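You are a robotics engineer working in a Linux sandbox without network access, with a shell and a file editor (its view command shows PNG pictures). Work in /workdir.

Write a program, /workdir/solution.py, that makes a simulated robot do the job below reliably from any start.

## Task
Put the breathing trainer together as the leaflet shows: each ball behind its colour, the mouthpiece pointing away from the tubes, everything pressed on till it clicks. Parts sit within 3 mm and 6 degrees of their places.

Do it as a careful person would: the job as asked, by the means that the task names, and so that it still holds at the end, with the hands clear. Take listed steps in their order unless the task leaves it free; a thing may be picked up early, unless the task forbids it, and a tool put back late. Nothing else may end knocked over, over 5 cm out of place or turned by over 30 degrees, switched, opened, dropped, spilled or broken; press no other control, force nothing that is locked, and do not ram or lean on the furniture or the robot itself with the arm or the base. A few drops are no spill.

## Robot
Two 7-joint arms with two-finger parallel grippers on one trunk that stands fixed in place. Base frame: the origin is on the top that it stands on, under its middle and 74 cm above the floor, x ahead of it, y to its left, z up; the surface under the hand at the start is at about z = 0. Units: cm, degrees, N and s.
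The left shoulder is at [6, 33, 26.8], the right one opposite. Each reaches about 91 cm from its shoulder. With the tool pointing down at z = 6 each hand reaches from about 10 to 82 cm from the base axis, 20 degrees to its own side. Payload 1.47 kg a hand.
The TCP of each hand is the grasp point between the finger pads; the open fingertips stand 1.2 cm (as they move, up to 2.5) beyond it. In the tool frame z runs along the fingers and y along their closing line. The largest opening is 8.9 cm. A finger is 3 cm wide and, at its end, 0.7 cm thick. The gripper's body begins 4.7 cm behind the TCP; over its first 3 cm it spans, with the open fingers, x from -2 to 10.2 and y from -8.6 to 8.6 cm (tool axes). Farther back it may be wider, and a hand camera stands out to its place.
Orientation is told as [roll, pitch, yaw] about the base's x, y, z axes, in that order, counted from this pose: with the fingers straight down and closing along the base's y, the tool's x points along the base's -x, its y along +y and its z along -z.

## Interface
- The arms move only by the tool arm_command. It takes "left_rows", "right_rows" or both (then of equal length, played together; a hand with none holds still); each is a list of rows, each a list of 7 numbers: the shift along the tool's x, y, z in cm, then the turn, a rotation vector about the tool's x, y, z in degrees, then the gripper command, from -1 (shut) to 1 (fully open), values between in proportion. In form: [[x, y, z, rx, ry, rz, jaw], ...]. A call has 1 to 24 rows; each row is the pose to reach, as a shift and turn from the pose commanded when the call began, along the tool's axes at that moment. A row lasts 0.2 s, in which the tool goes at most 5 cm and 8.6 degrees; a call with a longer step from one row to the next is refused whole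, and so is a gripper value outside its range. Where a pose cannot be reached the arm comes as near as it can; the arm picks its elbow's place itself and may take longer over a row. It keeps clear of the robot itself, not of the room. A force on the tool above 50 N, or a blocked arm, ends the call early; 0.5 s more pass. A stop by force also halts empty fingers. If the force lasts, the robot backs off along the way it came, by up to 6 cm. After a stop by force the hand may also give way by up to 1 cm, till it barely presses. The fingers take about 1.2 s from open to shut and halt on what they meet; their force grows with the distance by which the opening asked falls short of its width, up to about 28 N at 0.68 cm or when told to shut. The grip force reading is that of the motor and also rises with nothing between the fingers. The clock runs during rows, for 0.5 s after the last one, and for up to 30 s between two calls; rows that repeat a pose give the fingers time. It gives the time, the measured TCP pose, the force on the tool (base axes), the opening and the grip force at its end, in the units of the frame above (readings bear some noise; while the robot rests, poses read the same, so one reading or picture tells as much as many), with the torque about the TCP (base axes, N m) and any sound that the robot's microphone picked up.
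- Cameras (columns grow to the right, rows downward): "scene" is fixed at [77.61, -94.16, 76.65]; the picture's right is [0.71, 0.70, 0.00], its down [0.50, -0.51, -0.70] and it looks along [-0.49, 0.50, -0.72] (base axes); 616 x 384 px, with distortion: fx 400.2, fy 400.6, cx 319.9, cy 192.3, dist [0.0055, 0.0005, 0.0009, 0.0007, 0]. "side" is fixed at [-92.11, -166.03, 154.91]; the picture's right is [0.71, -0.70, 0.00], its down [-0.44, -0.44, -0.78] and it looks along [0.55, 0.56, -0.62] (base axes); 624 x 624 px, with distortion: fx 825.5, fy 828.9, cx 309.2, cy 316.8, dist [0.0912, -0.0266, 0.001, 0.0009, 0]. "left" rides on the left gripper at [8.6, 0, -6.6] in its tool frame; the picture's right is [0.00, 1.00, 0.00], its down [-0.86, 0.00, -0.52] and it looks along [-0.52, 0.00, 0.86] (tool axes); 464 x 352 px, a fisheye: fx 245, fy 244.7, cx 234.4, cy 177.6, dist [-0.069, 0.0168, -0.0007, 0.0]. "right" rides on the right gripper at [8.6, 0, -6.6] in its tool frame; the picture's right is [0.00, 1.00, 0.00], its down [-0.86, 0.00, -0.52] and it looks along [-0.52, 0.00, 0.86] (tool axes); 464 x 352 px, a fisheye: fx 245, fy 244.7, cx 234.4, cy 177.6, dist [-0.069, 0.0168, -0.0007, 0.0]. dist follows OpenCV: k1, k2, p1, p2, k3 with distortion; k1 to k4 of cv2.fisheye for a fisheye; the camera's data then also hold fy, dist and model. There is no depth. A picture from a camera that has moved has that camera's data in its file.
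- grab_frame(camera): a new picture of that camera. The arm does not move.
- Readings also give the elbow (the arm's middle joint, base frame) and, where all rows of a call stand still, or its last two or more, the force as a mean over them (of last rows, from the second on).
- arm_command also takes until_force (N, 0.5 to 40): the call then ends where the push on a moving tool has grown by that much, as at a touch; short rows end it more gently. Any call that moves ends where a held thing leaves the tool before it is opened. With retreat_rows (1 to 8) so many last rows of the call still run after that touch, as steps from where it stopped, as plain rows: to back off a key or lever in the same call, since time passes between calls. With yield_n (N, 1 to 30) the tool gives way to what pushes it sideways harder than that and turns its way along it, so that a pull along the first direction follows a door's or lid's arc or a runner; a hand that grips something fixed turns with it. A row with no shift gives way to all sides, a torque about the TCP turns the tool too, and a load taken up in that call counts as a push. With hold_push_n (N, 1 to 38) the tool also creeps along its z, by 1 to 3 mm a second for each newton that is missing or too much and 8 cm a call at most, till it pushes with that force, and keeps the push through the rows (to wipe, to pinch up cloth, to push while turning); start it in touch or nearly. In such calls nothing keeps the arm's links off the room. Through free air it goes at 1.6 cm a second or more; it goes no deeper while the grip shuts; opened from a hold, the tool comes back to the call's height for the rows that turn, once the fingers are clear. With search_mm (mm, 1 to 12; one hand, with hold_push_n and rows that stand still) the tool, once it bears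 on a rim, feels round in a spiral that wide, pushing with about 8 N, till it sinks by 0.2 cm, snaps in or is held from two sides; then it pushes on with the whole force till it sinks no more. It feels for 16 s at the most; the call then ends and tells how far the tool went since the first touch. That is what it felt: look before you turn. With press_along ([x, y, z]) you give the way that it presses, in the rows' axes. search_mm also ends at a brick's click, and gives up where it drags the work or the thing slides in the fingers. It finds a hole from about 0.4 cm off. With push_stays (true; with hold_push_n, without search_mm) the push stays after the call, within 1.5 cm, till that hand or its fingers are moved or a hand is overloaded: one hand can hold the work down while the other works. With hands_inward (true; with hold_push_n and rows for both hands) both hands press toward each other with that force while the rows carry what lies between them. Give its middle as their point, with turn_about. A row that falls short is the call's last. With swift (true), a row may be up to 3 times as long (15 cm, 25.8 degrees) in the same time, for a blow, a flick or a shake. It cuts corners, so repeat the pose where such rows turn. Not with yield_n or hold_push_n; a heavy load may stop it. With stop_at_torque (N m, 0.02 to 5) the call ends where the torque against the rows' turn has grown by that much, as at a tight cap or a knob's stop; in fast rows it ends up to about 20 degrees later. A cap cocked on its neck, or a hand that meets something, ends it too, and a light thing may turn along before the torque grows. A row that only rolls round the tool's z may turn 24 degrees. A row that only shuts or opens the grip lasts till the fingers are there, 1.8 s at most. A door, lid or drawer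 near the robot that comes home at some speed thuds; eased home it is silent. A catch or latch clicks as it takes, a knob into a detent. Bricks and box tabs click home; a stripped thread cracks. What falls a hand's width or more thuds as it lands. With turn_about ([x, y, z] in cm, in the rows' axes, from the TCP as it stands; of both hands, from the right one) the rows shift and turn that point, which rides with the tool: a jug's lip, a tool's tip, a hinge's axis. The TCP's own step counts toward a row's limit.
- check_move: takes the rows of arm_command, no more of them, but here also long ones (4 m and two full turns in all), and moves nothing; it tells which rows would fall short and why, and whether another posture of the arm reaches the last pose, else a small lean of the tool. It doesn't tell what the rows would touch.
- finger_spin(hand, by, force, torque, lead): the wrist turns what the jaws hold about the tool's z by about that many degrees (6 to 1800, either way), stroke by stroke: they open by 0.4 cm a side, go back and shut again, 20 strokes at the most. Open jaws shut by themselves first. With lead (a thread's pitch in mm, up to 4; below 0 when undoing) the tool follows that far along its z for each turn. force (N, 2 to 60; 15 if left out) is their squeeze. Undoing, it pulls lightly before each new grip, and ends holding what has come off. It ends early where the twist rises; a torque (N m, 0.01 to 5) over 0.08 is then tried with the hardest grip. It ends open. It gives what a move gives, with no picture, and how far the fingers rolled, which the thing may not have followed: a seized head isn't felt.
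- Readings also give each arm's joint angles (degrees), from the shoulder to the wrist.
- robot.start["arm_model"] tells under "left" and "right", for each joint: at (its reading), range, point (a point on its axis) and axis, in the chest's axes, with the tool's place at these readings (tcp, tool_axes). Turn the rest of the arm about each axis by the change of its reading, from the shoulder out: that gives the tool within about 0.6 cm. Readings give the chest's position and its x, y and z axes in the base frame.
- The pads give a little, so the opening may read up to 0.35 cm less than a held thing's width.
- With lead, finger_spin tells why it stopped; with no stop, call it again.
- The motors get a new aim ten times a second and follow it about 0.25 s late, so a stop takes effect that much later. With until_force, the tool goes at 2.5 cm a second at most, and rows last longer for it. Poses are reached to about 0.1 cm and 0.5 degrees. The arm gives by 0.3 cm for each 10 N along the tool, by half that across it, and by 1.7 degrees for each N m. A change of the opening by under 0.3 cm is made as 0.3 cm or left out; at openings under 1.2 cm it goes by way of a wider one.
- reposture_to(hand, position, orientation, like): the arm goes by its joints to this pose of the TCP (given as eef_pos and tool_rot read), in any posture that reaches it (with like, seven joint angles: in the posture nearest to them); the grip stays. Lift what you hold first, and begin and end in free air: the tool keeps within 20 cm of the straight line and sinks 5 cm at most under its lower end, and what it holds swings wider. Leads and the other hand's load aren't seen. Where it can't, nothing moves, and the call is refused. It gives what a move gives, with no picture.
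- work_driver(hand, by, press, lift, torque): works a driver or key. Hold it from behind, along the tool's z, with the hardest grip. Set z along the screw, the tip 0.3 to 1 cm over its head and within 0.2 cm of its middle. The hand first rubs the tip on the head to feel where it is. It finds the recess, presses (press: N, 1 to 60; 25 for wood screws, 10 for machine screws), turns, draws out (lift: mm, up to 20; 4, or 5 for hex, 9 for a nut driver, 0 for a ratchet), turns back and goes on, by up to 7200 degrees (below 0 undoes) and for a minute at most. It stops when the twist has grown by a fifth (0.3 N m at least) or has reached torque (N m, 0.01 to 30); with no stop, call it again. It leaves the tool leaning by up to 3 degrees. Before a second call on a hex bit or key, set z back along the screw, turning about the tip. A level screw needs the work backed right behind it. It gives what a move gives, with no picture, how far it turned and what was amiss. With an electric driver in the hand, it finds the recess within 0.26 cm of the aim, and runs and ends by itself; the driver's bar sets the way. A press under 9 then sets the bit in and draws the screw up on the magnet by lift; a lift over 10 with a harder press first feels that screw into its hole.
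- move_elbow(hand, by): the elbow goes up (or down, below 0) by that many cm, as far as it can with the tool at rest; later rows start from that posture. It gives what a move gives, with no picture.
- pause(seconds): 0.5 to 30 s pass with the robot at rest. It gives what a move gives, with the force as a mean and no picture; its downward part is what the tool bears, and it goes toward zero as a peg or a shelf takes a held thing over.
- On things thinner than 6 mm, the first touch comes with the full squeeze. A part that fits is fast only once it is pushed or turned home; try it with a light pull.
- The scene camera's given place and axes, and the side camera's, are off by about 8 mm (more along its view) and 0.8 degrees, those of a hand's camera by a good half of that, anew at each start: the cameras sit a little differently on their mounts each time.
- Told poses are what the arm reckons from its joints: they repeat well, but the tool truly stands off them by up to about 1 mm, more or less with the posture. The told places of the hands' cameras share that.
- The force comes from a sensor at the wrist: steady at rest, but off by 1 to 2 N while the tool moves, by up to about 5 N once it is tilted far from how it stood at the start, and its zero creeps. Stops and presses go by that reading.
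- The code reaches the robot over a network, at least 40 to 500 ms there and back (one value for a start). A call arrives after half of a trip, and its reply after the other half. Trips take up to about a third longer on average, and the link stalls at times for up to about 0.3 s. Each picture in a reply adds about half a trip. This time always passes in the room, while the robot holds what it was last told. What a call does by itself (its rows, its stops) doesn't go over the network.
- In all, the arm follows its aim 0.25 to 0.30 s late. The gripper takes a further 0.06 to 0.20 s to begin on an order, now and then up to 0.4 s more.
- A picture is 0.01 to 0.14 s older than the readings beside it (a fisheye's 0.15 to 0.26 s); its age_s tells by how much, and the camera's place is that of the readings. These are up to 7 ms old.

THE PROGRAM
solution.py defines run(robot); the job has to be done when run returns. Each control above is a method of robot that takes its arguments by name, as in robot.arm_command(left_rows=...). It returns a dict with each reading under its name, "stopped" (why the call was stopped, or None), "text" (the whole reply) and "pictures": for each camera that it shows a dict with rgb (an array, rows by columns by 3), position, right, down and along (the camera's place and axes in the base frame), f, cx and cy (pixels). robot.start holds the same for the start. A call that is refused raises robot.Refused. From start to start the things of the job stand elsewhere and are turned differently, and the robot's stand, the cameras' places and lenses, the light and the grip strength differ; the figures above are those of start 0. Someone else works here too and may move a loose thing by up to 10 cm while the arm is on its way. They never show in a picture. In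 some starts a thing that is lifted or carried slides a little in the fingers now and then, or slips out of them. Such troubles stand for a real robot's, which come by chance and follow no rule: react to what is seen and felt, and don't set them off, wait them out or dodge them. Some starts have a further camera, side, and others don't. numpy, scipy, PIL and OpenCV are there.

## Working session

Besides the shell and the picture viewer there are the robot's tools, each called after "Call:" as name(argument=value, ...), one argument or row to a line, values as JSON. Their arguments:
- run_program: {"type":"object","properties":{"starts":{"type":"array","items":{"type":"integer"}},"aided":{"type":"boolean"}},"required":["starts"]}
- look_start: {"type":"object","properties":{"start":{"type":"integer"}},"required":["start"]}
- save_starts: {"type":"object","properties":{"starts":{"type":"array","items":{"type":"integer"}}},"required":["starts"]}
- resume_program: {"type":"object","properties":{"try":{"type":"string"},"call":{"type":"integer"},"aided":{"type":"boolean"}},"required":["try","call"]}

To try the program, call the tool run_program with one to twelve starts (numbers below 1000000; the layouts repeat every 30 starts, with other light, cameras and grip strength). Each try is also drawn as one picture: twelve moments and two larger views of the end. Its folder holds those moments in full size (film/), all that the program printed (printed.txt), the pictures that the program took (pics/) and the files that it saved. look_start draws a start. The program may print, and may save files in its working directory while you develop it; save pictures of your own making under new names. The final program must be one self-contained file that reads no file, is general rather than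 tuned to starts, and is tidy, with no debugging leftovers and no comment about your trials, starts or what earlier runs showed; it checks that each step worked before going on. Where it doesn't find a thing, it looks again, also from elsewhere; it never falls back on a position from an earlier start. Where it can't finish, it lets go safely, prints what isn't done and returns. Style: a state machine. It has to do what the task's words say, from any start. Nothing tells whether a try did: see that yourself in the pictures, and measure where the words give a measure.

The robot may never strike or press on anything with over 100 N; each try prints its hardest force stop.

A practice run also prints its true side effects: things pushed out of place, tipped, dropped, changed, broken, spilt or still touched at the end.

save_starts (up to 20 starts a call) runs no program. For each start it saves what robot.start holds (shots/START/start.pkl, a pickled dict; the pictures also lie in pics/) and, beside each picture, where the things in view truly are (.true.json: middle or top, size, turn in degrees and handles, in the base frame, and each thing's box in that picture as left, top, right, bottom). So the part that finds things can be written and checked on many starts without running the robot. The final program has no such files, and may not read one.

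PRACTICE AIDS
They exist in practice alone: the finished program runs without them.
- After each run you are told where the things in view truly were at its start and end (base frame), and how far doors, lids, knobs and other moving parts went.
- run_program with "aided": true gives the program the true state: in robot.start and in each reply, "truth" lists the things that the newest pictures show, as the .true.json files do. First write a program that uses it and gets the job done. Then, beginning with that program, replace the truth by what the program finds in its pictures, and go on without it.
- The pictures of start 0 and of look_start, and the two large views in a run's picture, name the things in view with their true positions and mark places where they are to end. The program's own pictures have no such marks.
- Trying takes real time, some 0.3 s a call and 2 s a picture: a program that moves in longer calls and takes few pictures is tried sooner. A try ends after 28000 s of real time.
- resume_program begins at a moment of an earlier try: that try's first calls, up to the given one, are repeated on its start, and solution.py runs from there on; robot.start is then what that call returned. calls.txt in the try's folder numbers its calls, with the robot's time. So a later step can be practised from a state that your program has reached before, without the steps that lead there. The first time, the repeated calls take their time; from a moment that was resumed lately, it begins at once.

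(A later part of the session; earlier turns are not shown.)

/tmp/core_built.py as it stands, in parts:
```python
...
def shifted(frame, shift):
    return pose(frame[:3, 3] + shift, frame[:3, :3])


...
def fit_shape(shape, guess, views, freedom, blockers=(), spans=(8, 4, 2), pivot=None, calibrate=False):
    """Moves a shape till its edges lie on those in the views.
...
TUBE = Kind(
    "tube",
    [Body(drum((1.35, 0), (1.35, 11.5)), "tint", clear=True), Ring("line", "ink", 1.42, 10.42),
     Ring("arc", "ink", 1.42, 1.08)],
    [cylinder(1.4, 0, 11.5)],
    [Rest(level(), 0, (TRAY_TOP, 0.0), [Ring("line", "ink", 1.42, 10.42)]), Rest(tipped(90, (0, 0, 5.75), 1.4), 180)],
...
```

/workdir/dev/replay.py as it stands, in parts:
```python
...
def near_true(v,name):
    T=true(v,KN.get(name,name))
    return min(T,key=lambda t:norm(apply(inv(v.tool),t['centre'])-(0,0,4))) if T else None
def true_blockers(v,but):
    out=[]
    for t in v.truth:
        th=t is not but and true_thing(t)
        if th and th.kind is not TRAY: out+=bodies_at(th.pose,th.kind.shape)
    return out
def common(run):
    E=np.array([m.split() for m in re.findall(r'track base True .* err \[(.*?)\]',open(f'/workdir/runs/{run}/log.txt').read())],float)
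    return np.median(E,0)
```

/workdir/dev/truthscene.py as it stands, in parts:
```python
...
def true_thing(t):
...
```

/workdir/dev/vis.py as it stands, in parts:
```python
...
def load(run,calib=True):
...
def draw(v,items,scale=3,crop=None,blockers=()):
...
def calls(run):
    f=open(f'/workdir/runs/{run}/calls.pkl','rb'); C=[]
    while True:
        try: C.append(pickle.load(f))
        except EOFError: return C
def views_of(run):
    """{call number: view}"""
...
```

Call:
run_program(
  starts=[31,32,49,46,57,34],
  aided=true,
)

```text
start 31: the program ran to its end; ended at 394 s after 262 calls; force stops 0; side effects: none; picture: runs/016_start31/film.png
truly, at the start (base frame, cm): trainer base middle [15.2, -50.3, 6.9], turned -56.0 degrees; red ball middle [26.8, -30.6, 1.7], turned 151.0 degrees; yellow ball middle [32.6, -20.1, 1.7], turned 151.0 degrees; green ball middle [29.7, -25.4, 1.7], turned 151.0 degrees; clear tube middle [39.6, -24.0, 6.4], turned 151.0 degrees; clear tube middle [36.7, -29.3, 6.4], turned 151.0 degrees; clear tube middle [33.8, -34.5, 6.4], turned 151.0 degrees; trainer cover middle [33.4, -53.0, 0.9], turned 72.0 degrees; air filter middle [19.8, -63.8, 1.9], turned 168.0 degrees; mouthpiece middle [33.2, -72.8, 1.6], turned -99.0 degrees; red lead middle [38.4, -1.3, 0.2]; blue lead middle [38.5, -10.3, 0.2]; lead chart middle [59.1, 16.0, 8.9], turned -90.0 degrees; filter holder middle [27.0, -64.0, 0.5], turned -90.0 degrees; red plug middle [23.7, -3.6, 0.6], turned -90.0 degrees; red plug middle [23.7, 1.0, 0.6], turned -90.0 degrees
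truly, at the end (base frame, cm): trainer base middle [15.2, -50.3, 6.9], turned -56.0 degrees; red ball middle [26.8, -30.6, 1.7], turned 151.0 degrees; yellow ball middle [32.6, -20.1, 1.7], turned 151.0 degrees; green ball middle [29.7, -25.4, 1.7], turned 151.0 degrees; clear tube middle [39.6, -24.0, 6.4], turned 151.0 degrees; clear tube middle [36.7, -29.3, 6.4], turned 151.0 degrees; clear tube middle [33.8, -34.5, 6.4], turned 151.0 degrees; trainer cover middle [33.4, -53.0, 0.9], turned 72.0 degrees; air filter middle [19.8, -63.8, 1.9], turned 168.0 degrees; mouthpiece middle [33.2, -72.8, 1.6], turned -99.0 degrees; lead chart middle [59.1, 16.0, 8.9], turned -90.0 degrees; red lead middle [38.4, -1.3, 0.2]; pad board middle [30.5, 16.0, 1.4], turned -90.0 degrees; blue lead middle [38.5, -10.3, 0.2]; red plug middle [23.7, 1.0, 0.6], turned -90.0 degrees; red plug middle [23.7, -3.6, 0.6], turned -90.0 degrees
find: the base is nowhere to be seen
find: the base is nowhere to be seen
Not done: everything

start 32: the program ran to its end; ended at 490 s after 354 calls; force stops 0; side effects: none; picture: runs/016_start32/film.png
truly, at the start (base frame, cm): trainer base middle [16.8, -8.2, 6.9], turned 12.0 degrees; red ball middle [21.9, 7.5, 1.7], turned -149.0 degrees; yellow ball middle [15.7, 17.8, 1.7], turned -149.0 degrees; green ball middle [18.8, 12.6, 1.7], turned -149.0 degrees; clear tube middle [22.6, 21.9, 6.4], turned -149.0 degrees; clear tube middle [25.7, 16.7, 6.4], turned -149.0 degrees; clear tube middle [28.8, 11.6, 6.4], turned -149.0 degrees; trainer cover middle [28.4, -25.0, 0.9], turned 89.0 degrees; air filter middle [2.2, -15.9, 1.9], turned 179.0 degrees; mouthpiece middle [16.4, -20.8, 1.2], turned 8.0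 degrees; leaflet middle [49.9, -15.1, 13.3], turned -91.0 degrees; blue lead middle [33.5, 34.7, 0.2]; filter holder middle [22.0, -19.0, 0.5], turned -90.0 degrees; red lead middle [33.4, 43.7, 0.2]; peg drainer middle [22.3, 14.7, 1.0], turned -59.0 degrees; blue plug middle [18.7, 32.4, 0.6], turned -90.0 degrees
truly, at the end (base frame, cm): trainer base middle [16.8, -8.2, 6.9], turned 12.0 degrees; red ball middle [21.9, 7.5, 1.7], turned -149.0 degrees; yellow ball middle [15.7, 17.8, 1.7], turned -149.0 degrees; green ball middle [18.8, 12.6, 1.7], turned -149.0 degrees; clear tube middle [22.6, 21.9, 6.4], turned -149.0 degrees; clear tube middle [25.7, 16.7, 6.4], turned -149.0 degrees; clear tube middle [28.8, 11.6, 6.4], turned -149.0 degrees; trainer cover middle [28.4, -25.0, 0.9], turned 89.0 degrees; air filter middle [2.2, -15.9, 1.9], turned 179.0 degrees; mouthpiece middle [16.4, -20.8, 1.2], turned 8.0 degrees; filter holder middle [22.0, -19.0, 0.5], turned -90.0 degrees; peg drainer middle [22.3, 14.7, 1.0], turned -59.0 degrees; leaflet middle [49.9, -15.1, 13.3], turned -91.0 degrees
study_base: the base is not where it was
study_base: the base is not where it was
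study_base: the base is not where it was
study_base: the base is not where it was
study_base: the base is not where it was
study_base: the base is not where it was
study_base: the base is not where it was
study_base: the base is not where it was
study_base: the base is not where it was
study_base: the base is not where it was
study_base: the base is not where it was
Not done: everything

start 49: the program ran to its end; ended at 473 s after 241 calls; force stops 0; side effects: none; picture: runs/016_start49/film.png
truly, at the start (base frame, cm): trainer base middle [23.5, -39.9, 6.9], turned -149.0 degrees; red ball middle [17.5, -23.7, 1.7], turned -163.0 degrees; yellow ball middle [13.8, -12.1, 1.7], turned -162.0 degrees; green ball middle [24.0, -24.4, 1.7], turned -74.0 degrees; clear tube middle [21.4, -9.7, 6.4], turned -162.0 degrees; clear tube middle [23.3, -15.4, 6.4], turned -162.0 degrees; clear tube middle [25.1, -21.1, 6.4], turned -162.0 degrees; trainer cover middle [38.4, -48.9, 0.9], turned 105.0 degrees; air filter middle [37.5, -36.9, 1.9], turned 158.0 degrees; mouthpiece middle [18.6, -55.1, 1.2], turned 56.0 degrees; blue lead middle [38.5, -0.3, 0.2]; leaflet middle [58.8, -38.5, 13.3], turned -86.0 degrees; red lead middle [38.4, 8.7, 0.2]; filter holder middle [27.0, -54.0, 0.5], turned -90.0 degrees; blue plug middle [23.7, -2.6, 0.6], turned -90.0 degrees; blue plug middle [23.7, 2.0, 0.6], turned -90.0 degrees
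truly, at the end (base frame, cm): trainer base middle [2.7, -62.6, 6.9], turned 90.0 degrees; red ball middle [17.5, -23.7, 1.7], turned -163.0 degrees; yellow ball middle [13.8, -12.1, 1.7], turned -162.0 degrees; green ball middle [24.0, -24.4, 1.7], turned -74.0 degrees; clear tube middle [21.4, -9.7, 6.4], turned -162.0 degrees; clear tube middle [15.5, -64.3, 5.8], turned 30.0 degrees; clear tube middle [0.3, -67.5, 7.5], turned -61.0 degrees; trainer cover middle [38.4, -48.9, 0.9], turned 105.0 degrees; air filter middle [37.5, -36.9, 1.9], turned 158.0 degrees; mouthpiece middle [18.6, -55.1, 1.2], turned 56.0 degrees; filter holder middle [27.0, -54.0, 0.5], turned -90.0 degrees
press_on: the tube did not go home
press_on: the tube did not go home
press_on: the tube did not go home
set_down: the hand met something on its way
set_down: the hand met something on its way
set_down: the hand met something on its way
set_down: the hand met something on its way
set_down: the hand met something on its way
set_down: the hand met something on its way
set_down: the hand met something on its way
set_down: the hand met something on its way
Not done: tube behind the yellow dot, tube behind the green dot, red ball, yellow ball, green ball, cover, filter, mouthpiece

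start 46: the program ran to its end; ended at 830 s after 337 calls; force stops 0; side effects: none; picture: runs/016_start46/film.png
truly, at the start (base frame, cm): trainer base middle [30.1, -48.5, 6.9], turned 8.0 degrees; red ball middle [19.4, -30.2, 1.7], turned 157.0 degrees; yellow ball middle [24.2, -19.2, 1.7], turned 157.0 degrees; green ball middle [20.5, -23.1, 1.7], turned -39.0 degrees; clear tube middle [31.5, -22.4, 6.4], turned 157.0 degrees; clear tube middle [29.1, -27.9, 6.4], turned 157.0 degrees; clear tube middle [26.8, -33.4, 6.4], turned 157.0 degrees; trainer cover middle [46.1, -69.0, 0.9], turned 172.0 degrees; air filter middle [12.1, -52.4, 1.9], turned -27.0 degrees; mouthpiece middle [20.2, -75.9, 1.6], turned -68.0 degrees; red lead middle [38.4, -1.3, 0.2]; filter holder middle [27.0, -64.0, 0.5], turned -90.0 degrees; blue lead middle [38.5, -10.3, 0.2]; lead chart middle [59.1, 16.0, 8.9], turned -90.0 degrees; red plug middle [23.7, -3.6, 0.6], turned -90.0 degrees; red plug middle [23.7, 1.0, 0.6], turned -90.0 degrees
truly, at the end (base frame, cm): trainer base middle [28.6, -48.1, 6.9], turned 16.0 degrees; red ball middle [23.3, -47.2, 2.7], turned 162.0 degrees; yellow ball middle [26.8, -46.1, 2.7], turned 66.0 degrees; green ball middle [30.5, -45.0, 2.7], turned 25.0 degrees; clear tube middle [30.6, -45.0, 7.4], turned 146.0 degrees; clear tube middle [26.9, -46.1, 7.4], turned -14.0 degrees; clear tube middle [23.3, -47.1, 7.4], turned 108.0 degrees; trainer cover middle [47.5, -64.5, 0.9], turned 163.0 degrees; air filter middle [12.1, -52.4, 1.9], turned -27.0 degrees; mouthpiece middle [20.2, -75.9, 1.6], turned -68.0 degrees; leaflet middle [55.1, -39.0, 13.3], turned -102.0 degrees; filter holder middle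 [27.0, -64.0, 0.5], turned -90.0 degrees
press_on: the tube did not go home
press_on: the tube did not go home
pick: the part slipped out of the fingers
choose: the cover is not where it was
choose: the cover is not where it was
choose: the cover is not where it was
choose: the cover is not where it was
choose: the cover is not where it was
choose: the cover is not where it was
choose: the cover is not where it was
choose: the cover is not where it was
choose: the cover is not where it was
choose: the cover is not where it was
Not done: cover, filter, mouthpiece

start 57: the program ran to its end; ended at 628 s after 307 calls; force stops 1, the hardest at 50 N; side effects: breath tube3 on the floor; picture: runs/016_start57/film.png
truly, at the start (base frame, cm): trainer base middle [19.9, -54.1, 6.9], turned -11.0 degrees; red ball middle [24.3, -38.4, 1.7], turned -157.0 degrees; yellow ball middle [19.6, -27.4, 1.7], turned -157.0 degrees; green ball middle [21.9, -32.9, 1.7], turned -157.0 degrees; clear tube middle [27.0, -24.3, 6.4], turned -157.0 degrees; clear tube middle [29.3, -29.8, 6.4], turned -157.0 degrees; clear tube middle [31.6, -35.3, 6.4], turned -157.0 degrees; trainer cover middle [36.6, -58.6, 0.9], turned 76.0 degrees; air filter middle [4.9, -61.1, 1.9], turned -143.0 degrees; mouthpiece middle [20.6, -78.4, 1.6], turned -86.0 degrees; lead chart middle [54.1, 11.0, 8.9], turned -90.0 degrees; red lead middle [33.4, -6.3, 0.2]; blue lead middle [33.5, -15.3, 0.2]; pad board middle [25.5, 11.0, 1.4], turned -90.0 degrees; filter holder middle [22.0, -69.0, 0.5], turned -90.0 degrees; red plug middle [18.7, -4.0, 0.6], turned -90.0 degrees
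truly, at the end (base frame, cm): trainer base middle [5.9, -71.9, 6.9], turned 0.0 degrees; red ball middle [24.2, -38.4, 1.7], turned -157.0 degrees; yellow ball middle [19.6, -27.4, 1.7], turned -157.0 degrees; green ball middle [21.9, -32.9, 1.7], turned -157.0 degrees; clear tube middle [4.8, -69.5, 7.4], turned 45.0 degrees; clear tube middle [1.0, -69.5, 7.4], turned 149.0 degrees; clear tube middle [-73.6, -65.3, -72.6], turned -78.0 degrees; trainer cover middle [36.6, -58.6, 0.9], turned 76.0 degrees; air filter middle [4.9, -61.1, 1.9], turned -143.0 degrees; mouthpiece middle [20.6, -78.4, 1.6], turned -86.0 degrees; filter holder middle [22.0, -69.0, 0.5], turned -90.0 degrees; leaflet middle [53.8, -56.1, 13.3], turned -89.0 degrees; peg drainer middle [25.5, -31.4, 1.0], turned -67.0 degrees
press_on: the tube did not go home
align: the part slipped out of the fingers
pick: the tube is not where it was
choose: the tube is not where it was
pick: the tube is not where it was
pick: the tube is not where it was
pick: the tube is not where it was
pick: the tube is not where it was
pick: the tube is not where it was
choose: the tube is not where it was
Not done: tube behind the green dot, red ball, yellow ball, green ball, cover, filter, mouthpiece

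start 34: the program ran to its end; ended at 625 s after 332 calls; force stops 0; side effects: none; picture: runs/016_start34/film.png
truly, at the start (base frame, cm): trainer base middle [22.8, -51.0, 6.9], turned 17.0 degrees; red ball middle [17.1, -30.8, 1.7], turned -180.0 degrees; yellow ball middle [15.2, -17.6, 1.7], turned -167.0 degrees; green ball middle [17.1, -24.8, 1.7], turned -180.0 degrees; clear tube middle [25.0, -18.8, 6.4], turned -180.0 degrees; clear tube middle [25.1, -24.8, 6.4], turned -180.0 degrees; clear tube middle [25.1, -30.8, 6.4], turned -180.0 degrees; trainer cover middle [43.9, -75.1, 0.9], turned 154.0 degrees; air filter middle [36.9, -61.5, 1.9], turned 159.0 degrees; mouthpiece middle [14.1, -71.0, 1.6], turned -95.0 degrees; red lead middle [38.4, -1.3, 0.2]; blue lead middle [38.5, -10.3, 0.2]; lead chart middle [59.1, 16.0, 8.9], turned -90.0 degrees; red plug middle [23.7, 1.0, 0.6], turned -90.0 degrees; red plug middle [23.7, -3.6, 0.6], turned -90.0 degrees; pad board middle [30.5, 16.0, 1.4], turned -90.0 degrees
truly, at the end (base frame, cm): trainer base middle [24.2, -50.4, 6.9], turned 21.0 degrees; red ball middle [18.8, -49.9, 2.7], turned -115.0 degrees; yellow ball middle [22.2, -48.6, 2.7], turned -16.0 degrees; green ball middle [25.9, -47.1, 2.7], turned 161.0 degrees; clear tube middle [25.9, -47.1, 7.4], turned 6.0 degrees; clear tube middle [22.3, -48.5, 7.4], turned 159.0 degrees; clear tube middle [18.7, -49.9, 7.4], turned 174.0 degrees; trainer cover middle [23.3, -48.1, 13.4], turned 21.0 degrees; air filter middle [29.8, -51.4, 3.5], turned -163.0 degrees; mouthpiece middle [30.1, -52.4, 6.0], turned 19.0 degrees; filter holder middle [27.0, -64.0, 0.5], turned -90.0 degrees; leaflet middle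 [58.0, -42.8, 13.3], turned -88.0 degrees; peg drainer middle [20.9, -24.9, 1.0], turned -90.0 degrees
pick: the filter is not where it was
press_on: the filter did not go home
The breathing trainer is put together.
```

```bash
cd /workdir && for s in 31 32; do echo == $s; cut -c1-170 runs/016_start$s/log.txt | head -12; done; for s in 49 46 57 34; do echo == $s; grep -E "feel|sink|!!|plan " runs/016_start$s/log.txt | cut -c1-200 | head -32; done
```

```text
== 31
PREPARE call 0 t 0.0 cpu 0
SURVEY call 4 t 8.5 cpu 0
   leaflet [48.00 -48.75 0.00] True
   spot base 6 views [0.24 0.13 0.10 0.09 0.08]  []
CHOOSE call 22 t None cpu 2
FIND call 22 t None cpu 2
   spot base 2 views [0.25 0.11 0.10 0.09 0.08]  []
   spot base 6 views [0.28 0.15 0.10 0.08 0.07]  []
   spot base 1 views [0.41 0.17 0.13 0.13 0.12]  []
   spot base 1 views [0.08 0.07 0.06 0.05 0.04]  []
   spot base 1 views [0.06 0.05 0.04 0.03 0.03]  []
   spot base 1 views [0.08 0.08 0.08 0.07 0.07]  []
== 32
PREPARE call 0 t 0.0 cpu 0
SURVEY call 4 t 9.1 cpu 0
   leaflet [39.75 -15.00 0.00] True
   spot base 6 views [0.82 0.26 0.18 0.17 0.10]  ['err [0.11 -0.12 -0.05] dyaw -0.3']
CHOOSE call 22 t None cpu 2
STUDY_BASE call 22 t None cpu 2
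   !! Trouble the base is not where it was | call 32 tool [18.59 -7.95 21.21] gap 8.88 None None
RECOVER call 32 t None cpu 3
CHOOSE call 32 t None cpu 3
FIND call 32 t None cpu 3
   spot base 2 views [0.53 0.19 0.16 0.13 0.10]  []
   spot base 6 views [0.77 0.23 0.16 0.14 0.10]  ['err [0.10 -0.11 -0.05] dyaw -0.2']
== 49
   plan ('base', False, 'lean 11>11 cost 1.6', '[23.45 -40.00 0.00]', '[3.00 -63.00 0.00]')
   sink True [1.30 2.50] short [0.01 0.01 0.03] F [0.2, -0.1, -1.8]  [] n 63
   plan ('tube', True, 'lean 0>0 cost 0.5', '[25.10 -21.22 0.65]', '[0.60 -67.90 1.65]')
   sink True [1.96 3.00] short [0.01 0.03 0.53] F [-0.2, 0.1, -0.3]  [] n 89
   feel 22 short [0.01 -0.05 0.00] went ['[-0.09, 0.02, -0.13]'] ['heard: snap'] it sank and bears again, or is held from two sides; the com t 154.4 n 90
   plan ('tube', True, 'lean 0>0 cost 0.2', '[23.23 -15.44 0.65]', '[0.61 -64.11 1.65]')
   sink True [2.01 3.00] short [-0.09 -0.04 0.97] F [-0.4, -0.3, 0.5]  [] n 117
   feel 22 short [0.18 -0.65 0.91] went ['[0.21, -0.56, -0.07]'] []  t 215.4 n 118
   feel 29 short [0.28 -0.12 0.76] went ['[0.36, 0.57, -0.12]'] ['heard: pop']  t 232.2 n 119
   !! Trouble the tube did not go home | call 121 tool [1.04 -64.01 12.96] gap 2.76 None None
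   sink True [2.03 3.00] short [-0.01 0.05 0.90] F [-0.1, -0.2, 0.4]  [] n 133
   feel 22 short [0.27 -0.53 0.81] went ['[0.35, -0.51, -0.08]'] []  t 267.1 n 134
   feel 29 short [0.65 -0.71 0.65] went ['[0.42, -0.2, -0.18]'] []  t 283.9 n 135
   !! Trouble the tube did not go home | call 137 tool [1.13 -64.59 12.68] gap 2.72 None None
   sink True [2.05 3.00] short [0.06 0.12 1.49] F [-1.0, -0.4, 0.9]  [] n 151
   feel 22 short [-0.07 -0.48 1.35] went ['[-0.27, -0.51, -0.15]'] []  t 320.3 n 152
   feel 29 short [0.07 0.14 1.29] went ['[0.41, 0.44, -0.04]'] []  t 337.1 n 153
   !! Trouble the tube did not go home | call 155 tool [1.13 -62.88 12.53] gap 2.72 None None
   !! Trouble the hand met something on its way | call 166 tool [14.70 -64.96 10.25] gap 2.72 stopped in row 1 (right hand): the force on the tool changed by as much as was asked; the commanded pose n
   !! Trouble the hand met something on its way | call 176 tool [14.71 -65.12 10.26] gap 2.72 stopped in row 1 (right hand): the force on the tool changed by as much as was asked; the commanded pose n
   !! Trouble the hand met something on its way | call 186 tool [14.74 -65.04 10.24] gap 2.72 stopped in row 1 (right hand): the force on the tool changed by as much as was asked; the commanded pose n
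   !! Trouble the hand met something on its way | call 196 tool [15.30 -65.26 10.24] gap 2.72 stopped in row 1 (right hand): the force on the tool changed by as much as was asked; the commanded pose n
   !! Trouble the hand met something on its way | call 206 tool [15.21 -65.19 10.24] gap 2.72 stopped in row 1 (right hand): the force on the tool changed by as much as was asked; the commanded pose n
   !! Trouble the hand met something on its way | call 216 tool [15.21 -65.23 10.25] gap 2.72 stopped in row 1 (right hand): the force on the tool changed by as much as was asked; the commanded pose n
   !! Trouble the hand met something on its way | call 226 tool [15.22 -65.19 10.25] gap 2.72 stopped in row 1 (right hand): the force on the tool changed by as much as was asked; the commanded pose n
   !! Trouble the hand met something on its way | call 236 tool [15.24 -65.30 10.24] gap 2.72 stopped in row 1 (right hand): the force on the tool changed by as much as was asked; the commanded pose n
== 46
   plan ('tube', True, 'lean 11>11 cost 0.8', '[26.55 -33.36 0.65]', '[24.76 -46.73 1.65]')
   sink True [1.95 3.00] short [0.02 -0.02 0.56] F [0.7, 0.2, 0.2]  [] n 63
   feel 22 short [-0.44 -0.37 -0.05] went ['[-0.56, -0.18, -0.15]'] []  t 126.5 n 64
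   feel 29 short [-0.67 0.18 -0.11] went ['[-0.04, 0.55, -0.07]'] []  t 143.5 n 65
   !! Trouble the tube did not go home | call 67 tool [24.19 -46.52 12.32] gap 2.74 None None
   sink True [2.00 3.00] short [0.02 -0.00 0.63] F [0.5, -0.2, -0.1]  [] n 79
   feel 22 short [0.24 -0.65 0.11] went ['[-0.06, -0.58, -0.04]'] []  t 182.2 n 80
   feel 29 short [0.43 -0.23 0.02] went ['[0.51, 0.46, -0.1]'] []  t 199.2 n 81
   sink True [1.57 36.00] short [24.45 -46.96 15.52] F [-0.3, -0.2, 1.7] CLICK ['heard: snap'] n 93
   plan ('tube', True, 'lean 0>0 cost 0.3', '[28.92 -27.83 0.65]', '[28.08 -46.11 1.65]')
   sink True [1.95 3.00] short [-0.03 -0.02 0.92] F [-0.3, -0.2, 0.7]  [] n 117
   feel 22 short [0.54 -0.03 0.75] went ['[0.44, 0.08, -0.13]'] []  t 283.4 n 118
   feel 29 short [0.40 0.45 0.58] went ['[-0.01, 0.38, -0.2]'] []  t 300.4 n 119
   !! Trouble the tube did not go home | call 121 tool [28.42 -45.72 12.80] gap 2.74 None None
   sink True [1.99 3.00] short [-0.08 -0.04 0.91] F [-0.1, -0.1, 0.5]  [] n 133
   feel 22 short [-0.37 -0.09 0.18] went ['[-0.32, -0.02, -0.72]'] ['heard: snap'] it sank and bears again, or is held from two sides; the com t 333.1 n 134
   plan ('tube', True, 'lean 0>0 cost 0.4', '[31.43 -22.36 0.65]', '[31.41 -45.18 1.65]')
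   sink True [1.92 3.00] short [-0.03 -0.04 0.56] F [-0.3, -0.2, -0.1]  [] n 159
   feel 22 short [-0.40 -0.22 -0.09] went ['[-0.61, 0.02, -0.2]'] []  t 396.2 n 160
   feel 29 short [-1.07 0.22 -0.55] went ['[-0.16, 0.07, -0.47]'] ['heard: snap'] it sank and bears again, or is held from two sides; the com t 409.4 n 161
   plan ('red ball', True, 'lean 22>0 cost 5.0', '[19.40 -30.03 1.70]', '[23.59 -46.36 14.20]')
   plan ('yellow ball', True, 'lean 11>0 cost 3.0', '[24.09 -19.07 1.70]', '[26.80 -46.01 14.20]')
   plan ('green ball', True, 'lean 22>0 cost 4.4', '[20.40 -22.93 1.70]', '[30.45 -44.90 14.20]')
   plan ('cover', True, 'lean 0>0 cost 0.6', '[46.06 -68.99 0.00]', '[27.85 -45.64 12.50]')
   !! Dropped the part slipped out of the fingers | call 269 tool [45.92 -68.96 18.76] gap 2.66 stopped in row 8 (right hand): the held thing left the tool; the commanded pose is now the measured one 
   plan None
   !! Trouble the cover is not where it was | call 282 tool [47.52 -68.68 22.23] gap 3.67 None None
   plan None
   !! Trouble the cover is not where it was | call 288 tool [49.04 -64.53 22.27] gap 3.67 None None
   plan None
   !! Trouble the cover is not where it was | call 294 tool [48.99 -64.43 22.31] gap 3.67 None None
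   plan None
== 57
   plan ('tube', True, 'lean 0>0 cost 0.6', '[31.71 -35.38 0.65]', '[15.71 -50.88 1.65]')
   sink True [1.98 3.00] short [-0.06 0.02 0.60] F [-0.2, -0.1, 0.3]  [] n 64
   feel 22 short [0.46 -0.29 -0.04] went ['[0.36, -0.37, -0.13]'] []  t 118.5 n 65
   feel 29 short [0.11 -0.85 -0.14] went ['[-0.46, -0.4, -0.11]'] []  t 135.3 n 66
   !! Trouble the tube did not go home | call 68 tool [15.63 -51.75 12.29] gap 2.71 None None
   !! Dropped the part slipped out of the fingers | call 75 tool [15.02 -51.28 16.78] gap 0.0 stopped in row 6 (right hand): the held thing left the tool; the commanded pose is now the measured one [-
   plan ('tube', True, 'lean 11>11 cost 0.6', '[29.39 -29.86 0.65]', '[14.75 -51.27 1.65]')
   sink True [1.97 3.00] short [0.03 -0.08 0.60] F [-0.6, 0.0, 0.4]  [] n 105
   feel 22 short [-0.31 -0.38 -0.04] went ['[-0.54, -0.18, -0.12]'] []  t 215.3 n 106
   feel 29 short [-0.53 -0.11 -0.29] went ['[0.24, 0.09, -0.26]'] ['heard: snap'] it sank and bears again, or is held from two sides; the com t 222.1 n 107
   plan ('tube', True, 'lean 0>0 cost 0.7', '[27.05 -24.30 0.65]', '[18.45 -51.85 1.65]')
   sink True [1.91 3.00] short [-0.03 0.04 0.62] F [-0.2, -0.1, 0.4]  [] n 132
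   feel 22 short [-0.02 0.08 -0.03] went ['[0.03, -0.01, -0.5]'] ['heard: snap'] it sank and bears again, or is held from two sides; the com t 267.2 n 133
   plan ('base', False, 'lean 0>0 cost 0.1', '[19.08 -54.34 0.00]', '[6.00 -72.00 0.00]')
   sink True [1.30 2.50] short [-0.07 0.04 0.01] F [-0.3, 0.2, -1.8]  [] n 164
   plan ('tube', False, 'lean 31>59 cost 8.1', '[14.87 -58.20 1.40]', '[27.00 -54.00 0.00]')
   !! Trouble the tube is not where it was | call 171 tool [25.30 -59.27 19.11] gap 4.32 None None
   plan None
   !! Trouble the tube is not where it was | call 177 tool [22.26 -59.06 22.30] gap 4.32 None None
   plan ('tube', True, 'lean 0>0 cost 0.5', '[26.67 -68.92 0.00]', '[8.70 -69.60 1.65]')
   !! Trouble the tube is not where it was | call 187 tool [26.73 -68.96 26.79] gap 4.32 None None
   plan ('base', False, 'lean 0>0 cost 0.1', '[6.00 -72.00 0.00]', '[21.00 -54.00 0.00]')
   sink True [1.30 2.50] short [-0.02 0.07 -0.02] F [-0.1, -0.4, -1.3]  [] n 216
   plan ('tube', False, 'lean 0>0 cost 8.3', '[12.56 -77.57 1.40]', '[17.74 -68.63 1.40]')
   !! Trouble the tube is not where it was | call 222 tool [11.98 -68.10 19.37] gap 4.37 None None
   plan ('tube', True, 'lean 0>0 cost 0.4', '[21.79 -71.90 0.00]', '[23.70 -51.60 1.65]')
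   !! Trouble the tube is not where it was | call 232 tool [21.79 -71.87 26.77] gap 4.37 None None
   plan ('base', False, 'lean 0>0 cost 0.1', '[21.00 -54.00 0.00]', '[6.00 -72.00 0.00]')
   sink True [1.30 2.50] short [-0.09 0.03 0.08] F [0.3, 0.0, -1.9]  [] n 261
   plan ('tube', False, 'lean 31>59 cost 8.2', '[16.74 -58.38 1.40]', '[18.00 -60.00 0.00]')
   !! Trouble the tube is not where it was | call 268 tool [27.27 -58.65 19.14] gap 4.32 None None
   plan ('tube', True, 'lean 0>0 cost 0.4', '[21.86 -66.62 0.00]', '[8.70 -69.60 1.65]')
== 34
   plan ('tube', True, 'lean 11>11 cost 0.9', '[25.18 -30.79 0.65]', '[17.56 -50.21 1.65]')
   sink True [1.93 3.00] short [0.00 -0.02 0.12] F [-0.5, 1.0, 0.3]  [] n 64
   feel 22 short [0.38 -0.13 -0.08] went ['[0.56, 0.05, -0.19]'] []  t 124.2 n 65
   feel 29 short [0.74 0.12 -0.24] went ['[-0.03, 0.24, -0.14]'] ['heard: snap'] it sank and bears again, or is held from two sides; the com t 137.5 n 66
   plan ('tube', True, 'lean 11>11 cost 0.8', '[25.14 -24.78 0.65]', '[21.16 -49.09 1.65]')
   sink True [1.94 3.00] short [-0.06 -0.08 0.50] F [-0.6, 1.2, 0.4]  [] n 91
   feel 22 short [0.06 -0.01 -0.02] went ['[0.09, 0.04, -0.07]'] ['heard: snap'] it sank and bears again, or is held from two sides; the com t 186.6 n 92
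   plan ('tube', True, 'lean 0>0 cost 0.8', '[25.18 -18.78 0.65]', '[25.42 -47.72 1.65]')
   sink True [1.93 3.00] short [0.01 0.02 0.71] F [-0.1, 0.0, 0.3]  [] n 119
   feel 22 short [-0.55 0.37 0.00] went ['[-0.46, 0.24, -0.72]'] ['heard: snap'] it sank and bears again, or is held from two sides; the com t 244.8 n 120
   plan ('red ball', True, 'lean 31>0 cost 5.5', '[17.21 -30.81 1.70]', '[18.23 -49.78 14.20]')
   plan ('yellow ball', True, 'lean 11>0 cost 4.3', '[15.41 -17.61 1.70]', '[21.92 -48.38 14.20]')
   plan ('green ball', True, 'lean 22>0 cost 5.0', '[17.24 -24.82 1.70]', '[25.58 -47.30 14.20]')
   plan ('cover', True, 'lean 0>0 cost 0.7', '[44.04 -75.09 0.00]', '[22.98 -48.06 12.50]')
   sink True [2.65 3.00] short [0.09 -0.04 0.61] F [-0.6, 0.3, 0.4]  [] n 240
   feel 26 short [-0.18 0.07 -0.00] went ['[-0.26, 0.14, -0.6]'] ['heard: pop, pop, pop, snap'] it sank and bears again, or is held from two sides; the com t 420.9 n 241
   plan ('filter', True, 'lean 22>22 cost 2.5', '[37.08 -61.55 0.00]', '[29.08 -51.87 1.55]')
   !! Trouble the filter is not where it was | call 250 tool [37.42 -61.92 7.45] gap 5.4 None None
   plan ('filter', True, 'lean 22>22 cost 2.7', '[37.34 -53.70 0.00]', '[29.08 -51.87 1.55]')
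   sink True [2.53 3.00] short [-0.07 0.05 0.97] F [-0.5, 1.7, -0.2]  [] n 280
   feel 22 short [0.25 -0.51 0.17] went ['[0.22, -0.51, 0.01]'] []  t 503.9 n 281
   feel 29 short [0.90 0.21 0.16] went ['[0.71, 0.71, -0.02]'] []  t 520.8 n 282
   !! Trouble the filter did not go home | call 284 tool [30.40 -52.02 4.92] gap 3.77 None None
   sink True [2.51 3.00] short [-0.06 -0.00 1.02] F [-2.6, 3.3, 2.2]  [] n 295
   feel 22 short [-0.14 0.02 0.05] went ['[-0.08, 0.0, -0.94]'] ['heard: snap'] it sank and bears again, or is held from two sides; the com t 542.1 n 296
   plan ('mouthpiece', True, 'lean 0>0 cost 1.6', '[15.26 -71.13 0.00]', '[30.33 -51.83 4.40]')
   sink True [2.34 3.00] short [0.04 -0.01 1.02] F [-0.6, 0.3, 0.5]  [] n 322
   feel 17 short [-0.40 -0.10 0.49] went ['[-0.45, -0.04, -0.48]'] []  t 600.6 n 323
   feel 24 short [-0.66 0.56 -0.16] went ['[-0.07, 0.55, -0.66]'] ['heard: snap'] it sank and bears again, or is held from two sides; the com t 615.0 n 324
```

```bash
cd /workdir && sed -n 17,80p runs/016_start49/log.txt | cut -c1-175; cd dev; python3 slides.py 016_start49 016_start46 016_start57 016_start34 | cut -c1-170
```

```text
   spot filter 2 views [0.93 0.09 0.07 0.07 0.07]  []
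   spot tube 2 views [0.98 0.98 0.95 0.95 0.76]  ['err [-0.00 -0.12 0.00] tilt 0.0/0', 'err [-0.07 -0.04 0.00] tilt 0.0/0', 'err [0.06 -0.08 0.00] tilt 0.0/0']
CHOOSE call 40 t None cpu 11
   plan ('base', False, 'lean 11>11 cost 1.6', '[23.45 -40.00 0.00]', '[3.00 -63.00 0.00]')
PICK call 40 t None cpu 14
   track base True 0.88/183 err [0.03 -0.14 -0.05] dyaw -0.5
   track base True 0.91/195 0.92/378 err [0.03 -0.13 -0.05] dyaw -0.5
   closed 2.6 27.6 [-0.8, 0.5, 0.2]
   hold0 0.91/199 bias [0.04 -0.10 -0.00 0.27 0.04 -0.15] err [-0.02 0.19 0.08] dyaw -0.5
CARRY call 53 t 87.6 cpu 14
   hold 1 0.87/201 saw [-0.01 0.00 0.04 -0.00 0.05 -0.00]  gap 2.6 err [-0.06 0.19 0.08] dyaw -0.5 n 55
SET_DOWN call 56 t 91.0 cpu 14
   hold 1 0.83/199 saw [0.01 -0.00 -0.03 0.00 -0.09 0.00]  gap 2.6 err [0.05 0.21 0.00] dyaw 0.1 n 58
   hold 1 0.87/199 saw [0.02 -0.00 -0.02 0.00 -0.14 0.00]  gap 2.6 err [0.11 0.14 0.00] dyaw -0.4 n 61
   sink True [1.30 2.50] short [0.01 0.01 0.03] F [0.2, -0.1, -1.8]  [] n 63
CHOOSE call 65 t 102.7 cpu 14
   plan ('tube', True, 'lean 0>0 cost 0.5', '[25.10 -21.22 0.65]', '[0.60 -67.90 1.65]')
PICK call 65 t 102.7 cpu 17
   track tube True 0.58/36 err [0.03 -0.11 0.00] tilt 0.0/0
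   track tube True 0.81/59 0.77/95 0.75/95 err [0.02 -0.05 0.00] tilt 0.0/0
   closed 2.72 27.7 [0.0, -0.1, 0.3]
   hold0 0.91/65 bias [0.06 -0.08 0.00 0.26 -0.00 -0.00] err [-0.07 0.15 -0.00] tilt 0.1/0
CARRY call 78 t 125.9 cpu 17
   hold 1 0.92/66 saw [0.00 -0.00 -0.00 0.00 -0.15 0.00]  gap 2.72 err [-0.10 0.12 -0.08] tilt 0.1/0 n 80
ALIGN call 82 t 131.4 cpu 17
   hold 1 0.94/66 saw [0.00 -0.00 -0.00 0.00 -0.04 0.00]  gap 2.72 err [-0.00 0.04 -0.03] tilt 0.2/0 n 84
   track base True 0.98/170 err [0.04 -0.11 -0.05] dyaw -0.5
   hold 1 0.89/66 saw [-0.01 0.00 0.01 0.00 -0.19 0.00]  gap 2.72 err [-0.01 0.03 -0.02] tilt 0.2/0 n 87
   track base True 0.97/208 0.97/378 err [0.00 -0.09 -0.05] dyaw -0.4
PRESS_ON call 87 t None cpu 17
   sink True [1.96 3.00] short [0.01 0.03 0.53] F [-0.2, 0.1, -0.3]  [] n 89
   feel 22 short [0.01 -0.05 0.00] went ['[-0.09, 0.02, -0.13]'] ['heard: snap'] it sank and bears again, or is held from two sides; the com t 154.4 n 90
CHOOSE call 92 t 157.2 cpu 17
   plan ('tube', True, 'lean 0>0 cost 0.2', '[23.23 -15.44 0.65]', '[0.61 -64.11 1.65]')
PICK call 92 t 157.2 cpu 19
   track tube True 0.61/36 err [-0.03 -0.04 0.00] tilt 0.0/0
   track tube True 0.78/59 0.72/95 0.72/95 err [-0.02 -0.05 0.00] tilt 0.0/0
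   closed 2.72 28.1 [-0.3, -0.1, 0.0]
   hold0 0.90/65 bias [0.11 -0.09 0.01 0.41 -0.03 -0.00] err [-0.12 0.16 -0.00] tilt 0.1/0
CARRY call 106 t 180.8 cpu 20
   hold 1 0.94/66 saw [0.02 -0.00 -0.01 -0.00 0.03 -0.00]  gap 2.72 err [-0.08 0.15 -0.10] tilt 0.2/0 n 108
ALIGN call 110 t 186.7 cpu 20
   hold 1 0.76/64 saw [-0.03 0.00 0.03 0.00 -0.17 0.00]  gap 2.72 err [0.08 0.12 -0.07] tilt 0.3/1 n 112
   track base True 1.00/147 err [-0.00 -0.11 -0.05] dyaw -0.3
   hold 19 0.48/69 saw [0.11 -0.00 -0.09 -0.00 0.83 -0.01] SLID [0.37 -0.00 -0.29 -0.00 3.51 -0.03] gap 2.72 err [0.72 0.10 -0.35] tilt 3.7/0 n 115
   track base True 0.96/137 0.97/285 err [-0.01 -0.13 -0.05] dyaw -0.3
PRESS_ON call 115 t None cpu 20
   sink True [2.01 3.00] short [-0.09 -0.04 0.97] F [-0.4, -0.3, 0.5]  [] n 117
   feel 22 short [0.18 -0.65 0.91] went ['[0.21, -0.56, -0.07]'] []  t 215.4 n 118
   feel 29 short [0.28 -0.12 0.76] went ['[0.36, 0.57, -0.12]'] ['heard: pop']  t 232.2 n 119
   hold 19 0.39/73 saw [0.04 -0.00 -0.23 0.00 -4.37 0.03] SLID [-0.25 0.00 0.01 0.00 -7.95 0.06] gap 2.76 err [0.11 0.09 -0.13] tilt 8.1/8 n 121
   track base True 0.99/138 err [-0.00 -0.09 -0.05] dyaw 0.1
   !! Trouble the tube did not go home | call 121 tool [1.04 -64.01 12.96] gap 2.76 None None
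RECOVER call 121 t None cpu 20
CHOOSE call 123 t 236.5 cpu 20
CARRY call 123 t 236.5 cpu 20
   hold 1 0.81/65 saw [-0.06 0.00 0.06 0.00 -0.08 0.00]  gap 2.72 err [0.09 0.05 -0.16] tilt 8.2/8 n 125
ALIGN call 126 t 238.7 cpu 21
   hold 1 0.76/69 saw [0.19 -0.00 -0.15 -0.00 2.20 -0.02] SLID [0.19 -0.00 -0.15 -0.00 2.20 -0.02] gap 2.72 err [0.40 0.10 -0.22] tilt 2.0/0 n 128
   track base True 1.00/146 err [0.02 -0.07 -0.05] dyaw 0.1
   hold 1 0.77/68 saw [-0.01 0.00 0.01 0.00 -0.32 0.00]  gap 2.72 err [0.47 0.12 -0.32] tilt 0.2/2 n 131
   track base True 0.96/134 0.97/280 err [0.01 -0.09 -0.05] dyaw 0.1
PRESS_ON call 131 t None cpu 21
   sink True [2.03 3.00] short [-0.01 0.05 0.90] F [-0.1, -0.2, 0.4]  [] n 133
016_start49
  n90 arm_command STOP stopped in row 4 (right hand): it sank and bears again, or is held from two sides; the commanded pose is now t
  n119 arm_command ['heard: pop'] z13
  n121 clear tube slid [-0.37  0.02 -0.18] since n115 tilt 8 up-in-tool [-0.06  0.02 -1.  ]
  n137 clear tube slid [-0.53 -0.01 -0.33] since n131 tilt 14 up-in-tool [ 0.03  0.   -1.  ]
  n155 clear tube slid [-0.04  0.01 -0.3 ] since n146 tilt 11 up-in-tool [ 0.11  0.02 -0.99]
016_start46
  n73 clear tube slid [ 0.09  0.1  -0.26] since n70 tilt 1 up-in-tool [-0.26 -0.   -0.97]
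  n121 clear tube slid [-0.17  0.01 -0.23] since n115 tilt 10 up-in-tool [-0.05 -0.01 -1.  ]
  n134 arm_command STOP stopped in row 4 (right hand): it sank and bears again, or is held from two sides; the commanded pose is now t
  n161 arm_command STOP stopped in row 4 (right hand): it sank and bears again, or is held from two sides; the commanded pose is now t
  n191 arm_command ['heard: thud'] z16
  n252 arm_command ['heard: thud'] z16
  n269 arm_command ['heard: thud'] z19
  n269 arm_command STOP stopped in row 8 (right hand): the held thing left the tool; the commanded pose is now the measured one
016_start57
  n4 reposture_to STOP stopped (left hand): the force on the tool passed its limit at 50 N (the readings are from after the stop); th
  n68 clear tube slid [-0.41 -0.07 -0.25] since n62 tilt 7 up-in-tool [ 0.01 -0.01 -1.  ]
  n75 arm_command STOP stopped in row 6 (right hand): the held thing left the tool; the commanded pose is now the measured one
  n77 reposture_to ['heard: thud, thud, thud, thud'] z20
  n107 arm_command STOP stopped in row 4 (right hand): it sank and bears again, or is held from two sides; the commanded pose is now t
  n133 arm_command STOP stopped in row 4 (right hand): it sank and bears again, or is held from two sides; the commanded pose is now t
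016_start34
  n66 arm_command STOP stopped in row 4 (right hand): it sank and bears again, or is held from two sides; the commanded pose is now t
  n92 arm_command STOP stopped in row 4 (right hand): it sank and bears again, or is held from two sides; the commanded pose is now t
  n120 arm_command STOP stopped in row 4 (right hand): it sank and bears again, or is held from two sides; the commanded pose is now t
  n152 arm_command ['heard: thud'] z16
  n182 arm_command ['heard: thud'] z16
  n213 arm_command ['heard: thud'] z16
  n241 arm_command STOP stopped in row 4 (right hand): it sank and bears again, or is held from two sides; the commanded pose is now t
  n296 arm_command STOP stopped in row 4 (right hand): it sank and bears again, or is held from two sides; the commanded pose is now t
  n324 arm_command STOP stopped in row 4 (right hand): it sank and bears again, or is held from two sides; the commanded pose is now t
```

```bash
cd /workdir && grep -n "SLID" runs/016_start{46,34,57}/log.txt | cut -c1-210; cd dev; cat > t.py <<'E'
from replay import *
C=calls('016_start57'); print(C[4][2]['text'][:420], C[4][2]['stopped'])
ims=[]
for run,ns in (('016_start49',(112,115)),('016_start46',(112,115)),('016_start34',(114,117))):
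    V=views_of(run)
    for n in ns:
        n=min(V,key=lambda k:abs(k-n)); v=V[n]; t=near_true(v,'tube'); th=true_thing(t); bl=true_blockers(v,t)
        f=fit_shape(TUBE.held_shape,shifted(th.pose,common(run)*(1,1,0)),[v],(.1,.1,.05,.5,.5,0),bl)
        a=draw(v,[(TUBE.held_shape,f.pose)],2,None,bl)[150:650,264:664].copy(); cv2.putText(a,'%s n%d %.2f'%(run[-2:],n,f.score),(3,14),0,.5,(255,255,0),1); ims.append(a)
cv2.imwrite('/tmp/m.png',np.vstack([np.hstack(ims[0::2]),np.hstack(ims[1::2])])[...,::-1])
E
python3 t.py
```

```text
runs/016_start46/log.txt:36:   hold 1 0.83/64 saw [-0.25 0.00 -0.21 -0.00 4.26 0.02] SLID [-0.25 0.00 -0.21 -0.00 4.26 0.02] gap 2.74 err [-0.29 -0.12 -0.01] tilt 4.3/5 n 67
runs/016_start46/log.txt:52:   hold 1 0.84/64 saw [-0.05 0.00 -0.09 0.00 -1.97 -0.01] SLID [-0.05 0.00 -0.09 0.00 -1.97 -0.01] gap 2.74 err [-0.28 -0.11 0.06] tilt 2.8/3 n 83
runs/016_start46/log.txt:71:   hold 1 0.96/66 saw [0.24 -0.00 -0.23 0.00 2.48 -0.00] SLID [0.24 -0.00 -0.23 0.00 2.48 -0.00] gap 2.74 err [0.06 -0.20 -0.26] tilt 2.4/0 n 115
runs/016_start46/log.txt:77:   hold 1 0.64/57 saw [0.25 -0.00 -0.21 -0.00 -5.95 0.01] SLID [0.25 -0.00 -0.21 -0.00 -5.95 0.01] gap 2.74 err [0.15 -0.23 -0.20] tilt 6.4/10 n 121
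runs/016_start46/log.txt:83:   hold 1 0.86/65 saw [-0.21 0.00 0.19 -0.00 -3.33 0.01] SLID [-0.21 0.00 0.19 -0.00 -3.33 0.01] gap 2.74 err [-0.29 -0.18 -0.08] tilt 9.8/10 n 124
runs/016_start46/log.txt:85:   hold 1 0.62/68 saw [0.19 -0.00 -0.17 0.00 2.31 -0.00] SLID [0.19 -0.00 -0.17 0.00 2.31 -0.00] gap 2.74 err [0.18 -0.00 -0.15] tilt 2.4/1 n 127
runs/016_start46/log.txt:87:   hold 1 0.63/70 saw [-0.05 -0.00 -0.14 0.00 0.73 -0.00] SLID [-0.05 -0.00 -0.14 0.00 0.73 -0.00] gap 2.66 err [0.26 0.05 -0.21] tilt 1.0/2 n 130
runs/016_start46/log.txt:118:   hold 1 0.91/44 saw [-0.08 -0.00 0.15 0.00 0.00 -0.00] SLID [-0.08 -0.00 0.15 0.00 0.00 -0.00] gap 2.09 err [-0.34 -0.13 0.20] n 179
runs/016_start46/log.txt:138:   hold 1 0.98/43 saw [0.02 -0.00 -0.15 0.00 0.00 -0.00] SLID [0.02 -0.00 -0.15 0.00 0.00 -0.00] gap 2.09 err [-0.13 -0.15 -0.01] n 210
runs/016_start34/log.txt:65:   hold 1 0.64/63 saw [0.14 0.00 -0.06 -0.00 3.70 0.01] SLID [0.14 0.00 -0.06 -0.00 3.70 0.01] gap 2.71 err [0.58 -0.08 -0.07] tilt 3.7/0 n 116
runs/016_start57/log.txt:36:   hold 1 0.79/63 saw [0.37 -0.00 -0.34 0.00 -3.58 0.00] SLID [0.37 -0.00 -0.34 0.00 -3.58 0.00] gap 2.71 err [0.57 0.21 -0.08] tilt 2.6/7 n 68
runs/016_start57/log.txt:42:   hold 1 0.79/62 saw [-0.10 0.00 0.04 0.00 -2.92 0.00] SLID [-0.10 0.00 0.04 0.00 -2.92 0.00] gap 2.71 err [0.17 0.13 -0.03] tilt 6.3/7 n 71
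runs/016_start57/log.txt:140:   hold 1 0.69/143 saw [-0.18 0.00 0.14 0.04 4.09 0.02] SLID [-0.18 0.00 0.14 0.04 4.09 0.02] gap 2.6 err [0.21 0.23 0.14] dyaw -0.1 n 211
t: 7.5
left_eef_pos: [9.45, 69.21, 46.89]
left_tool_rot: [1.3, 1.2, -93.6]
left_ft_force: [9.9, 0.4, -1.4]
left_torque: [-0.09, 0.99, -0.03]
left_finger_gap: 8.88
left_finger_force: 0.0
left_joint angles: [-95.0, -17.0, 7.2, 94.2, 3.6, 101.6, -1.0]
left_elbow: [6.91, 29.48, 56.29]
right_eef_pos: [6.93, -72.99, 37.98]
right_tool_rot: [-0.1, 0.0, 0.1]
right_ft_force: [0.2, -0.1, -0.6]
right_torque: [0.02, 0.01, 0.02]
r stopped (left hand): the force on the tool passed its limit at 50 N (the readings are from after the stop); the commanded pose is now the measured one
```

View /tmp/m.png

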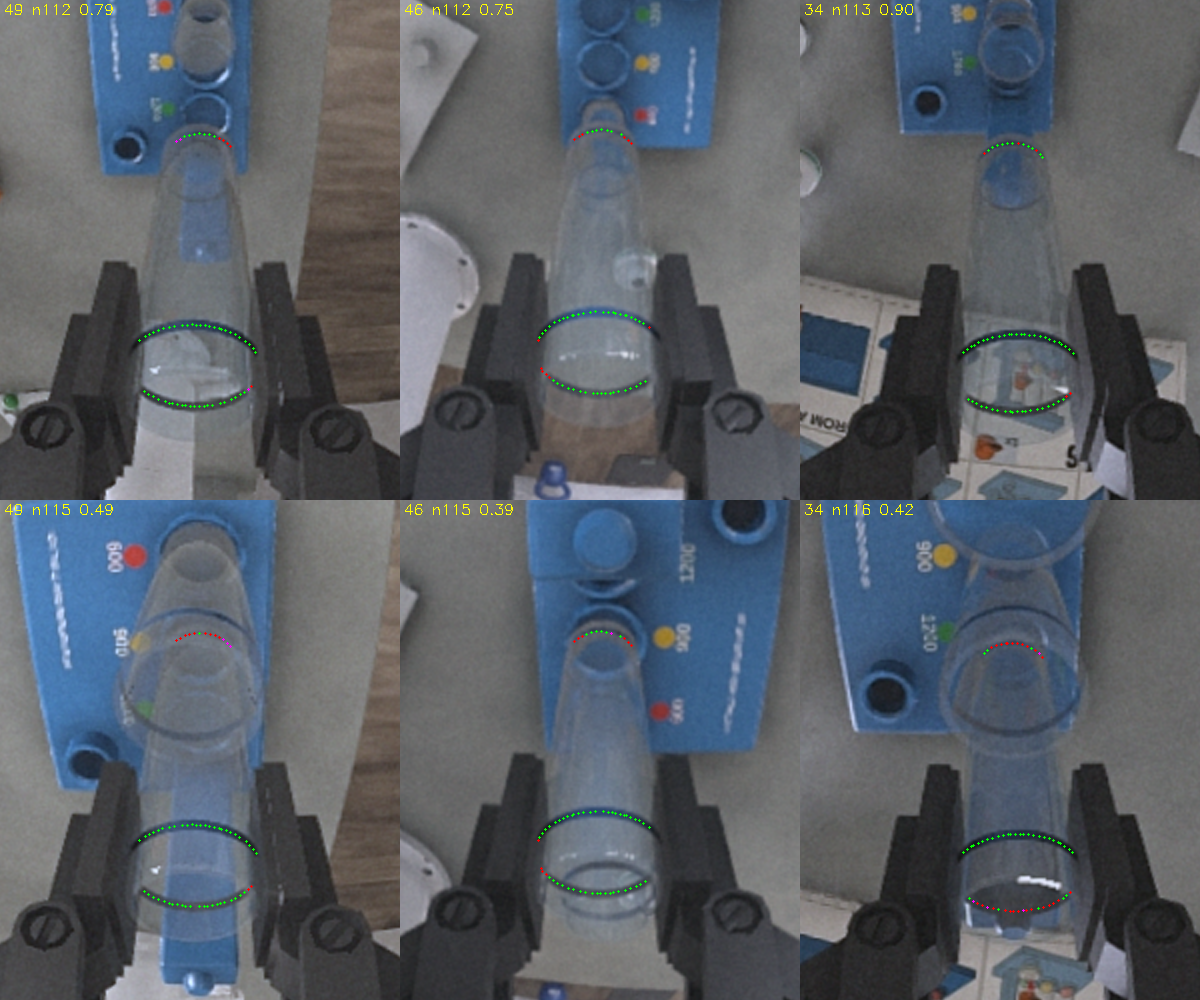

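```bash
cd /workdir && ls runs/016_start57/film | head -20; python3 - <<'E'
import cv2,numpy as np,json,glob
for s in range(30):
    d=json.load(open(f'/workdir/shots/{s}/pics/000_side.json')); print(s,np.round(d['position']),end=' | ' if s%5<4 else '\n')
E
```

```text
00_0s.png
01_22s.png
02_47s.png
03_67s.png
04_96s.png
05_145s.png
06_182s.png
07_242s.png
08_304s.png
09_397s.png
10_512s.png
11_628s.png
0 [ -92. -166.  155.] | 1 [  2. -59. 106.] | 2 [ 24.  39. 127.] | 3 [ 22. -28. 105.] | 4 [-13.  27.  61.]
5 [ 34. -32. 100.] | 6 [-4. 29. 71.] | 7 [  5. -12. 101.] | 8 [  4. -55. 100.] | 9 [-16.  -5. 133.]
10 [ 28. -56. 101.] | 11 [ -28. -140.   80.] | 12 [ -37. -126.   98.] | 13 [-3. 16. 90.] | 14 [  8. -60. 102.]
15 [  2. -34.  98.] | 16 [ 7. 22. 72.] | 17 [ -21. -103.  121.] | 18 [  3.  -8. 104.] | 19 [ 28. -11. 101.]
20 [ 40. -54. 108.] | 21 [  -3. -102.   74.] | 22 [ 44. -18.  99.] | 23 [  6. -63. 104.] | 24 [  3.  -3. 103.]
25 [ 51. -17. 104.] | 26 [ 19. -13. 100.] | 27 [ 43. -66. 100.] | 28 [  6. -12. 106.] | 29 [ -38. -142.   50.]
```

View /workdir/runs/016_start57/film.png

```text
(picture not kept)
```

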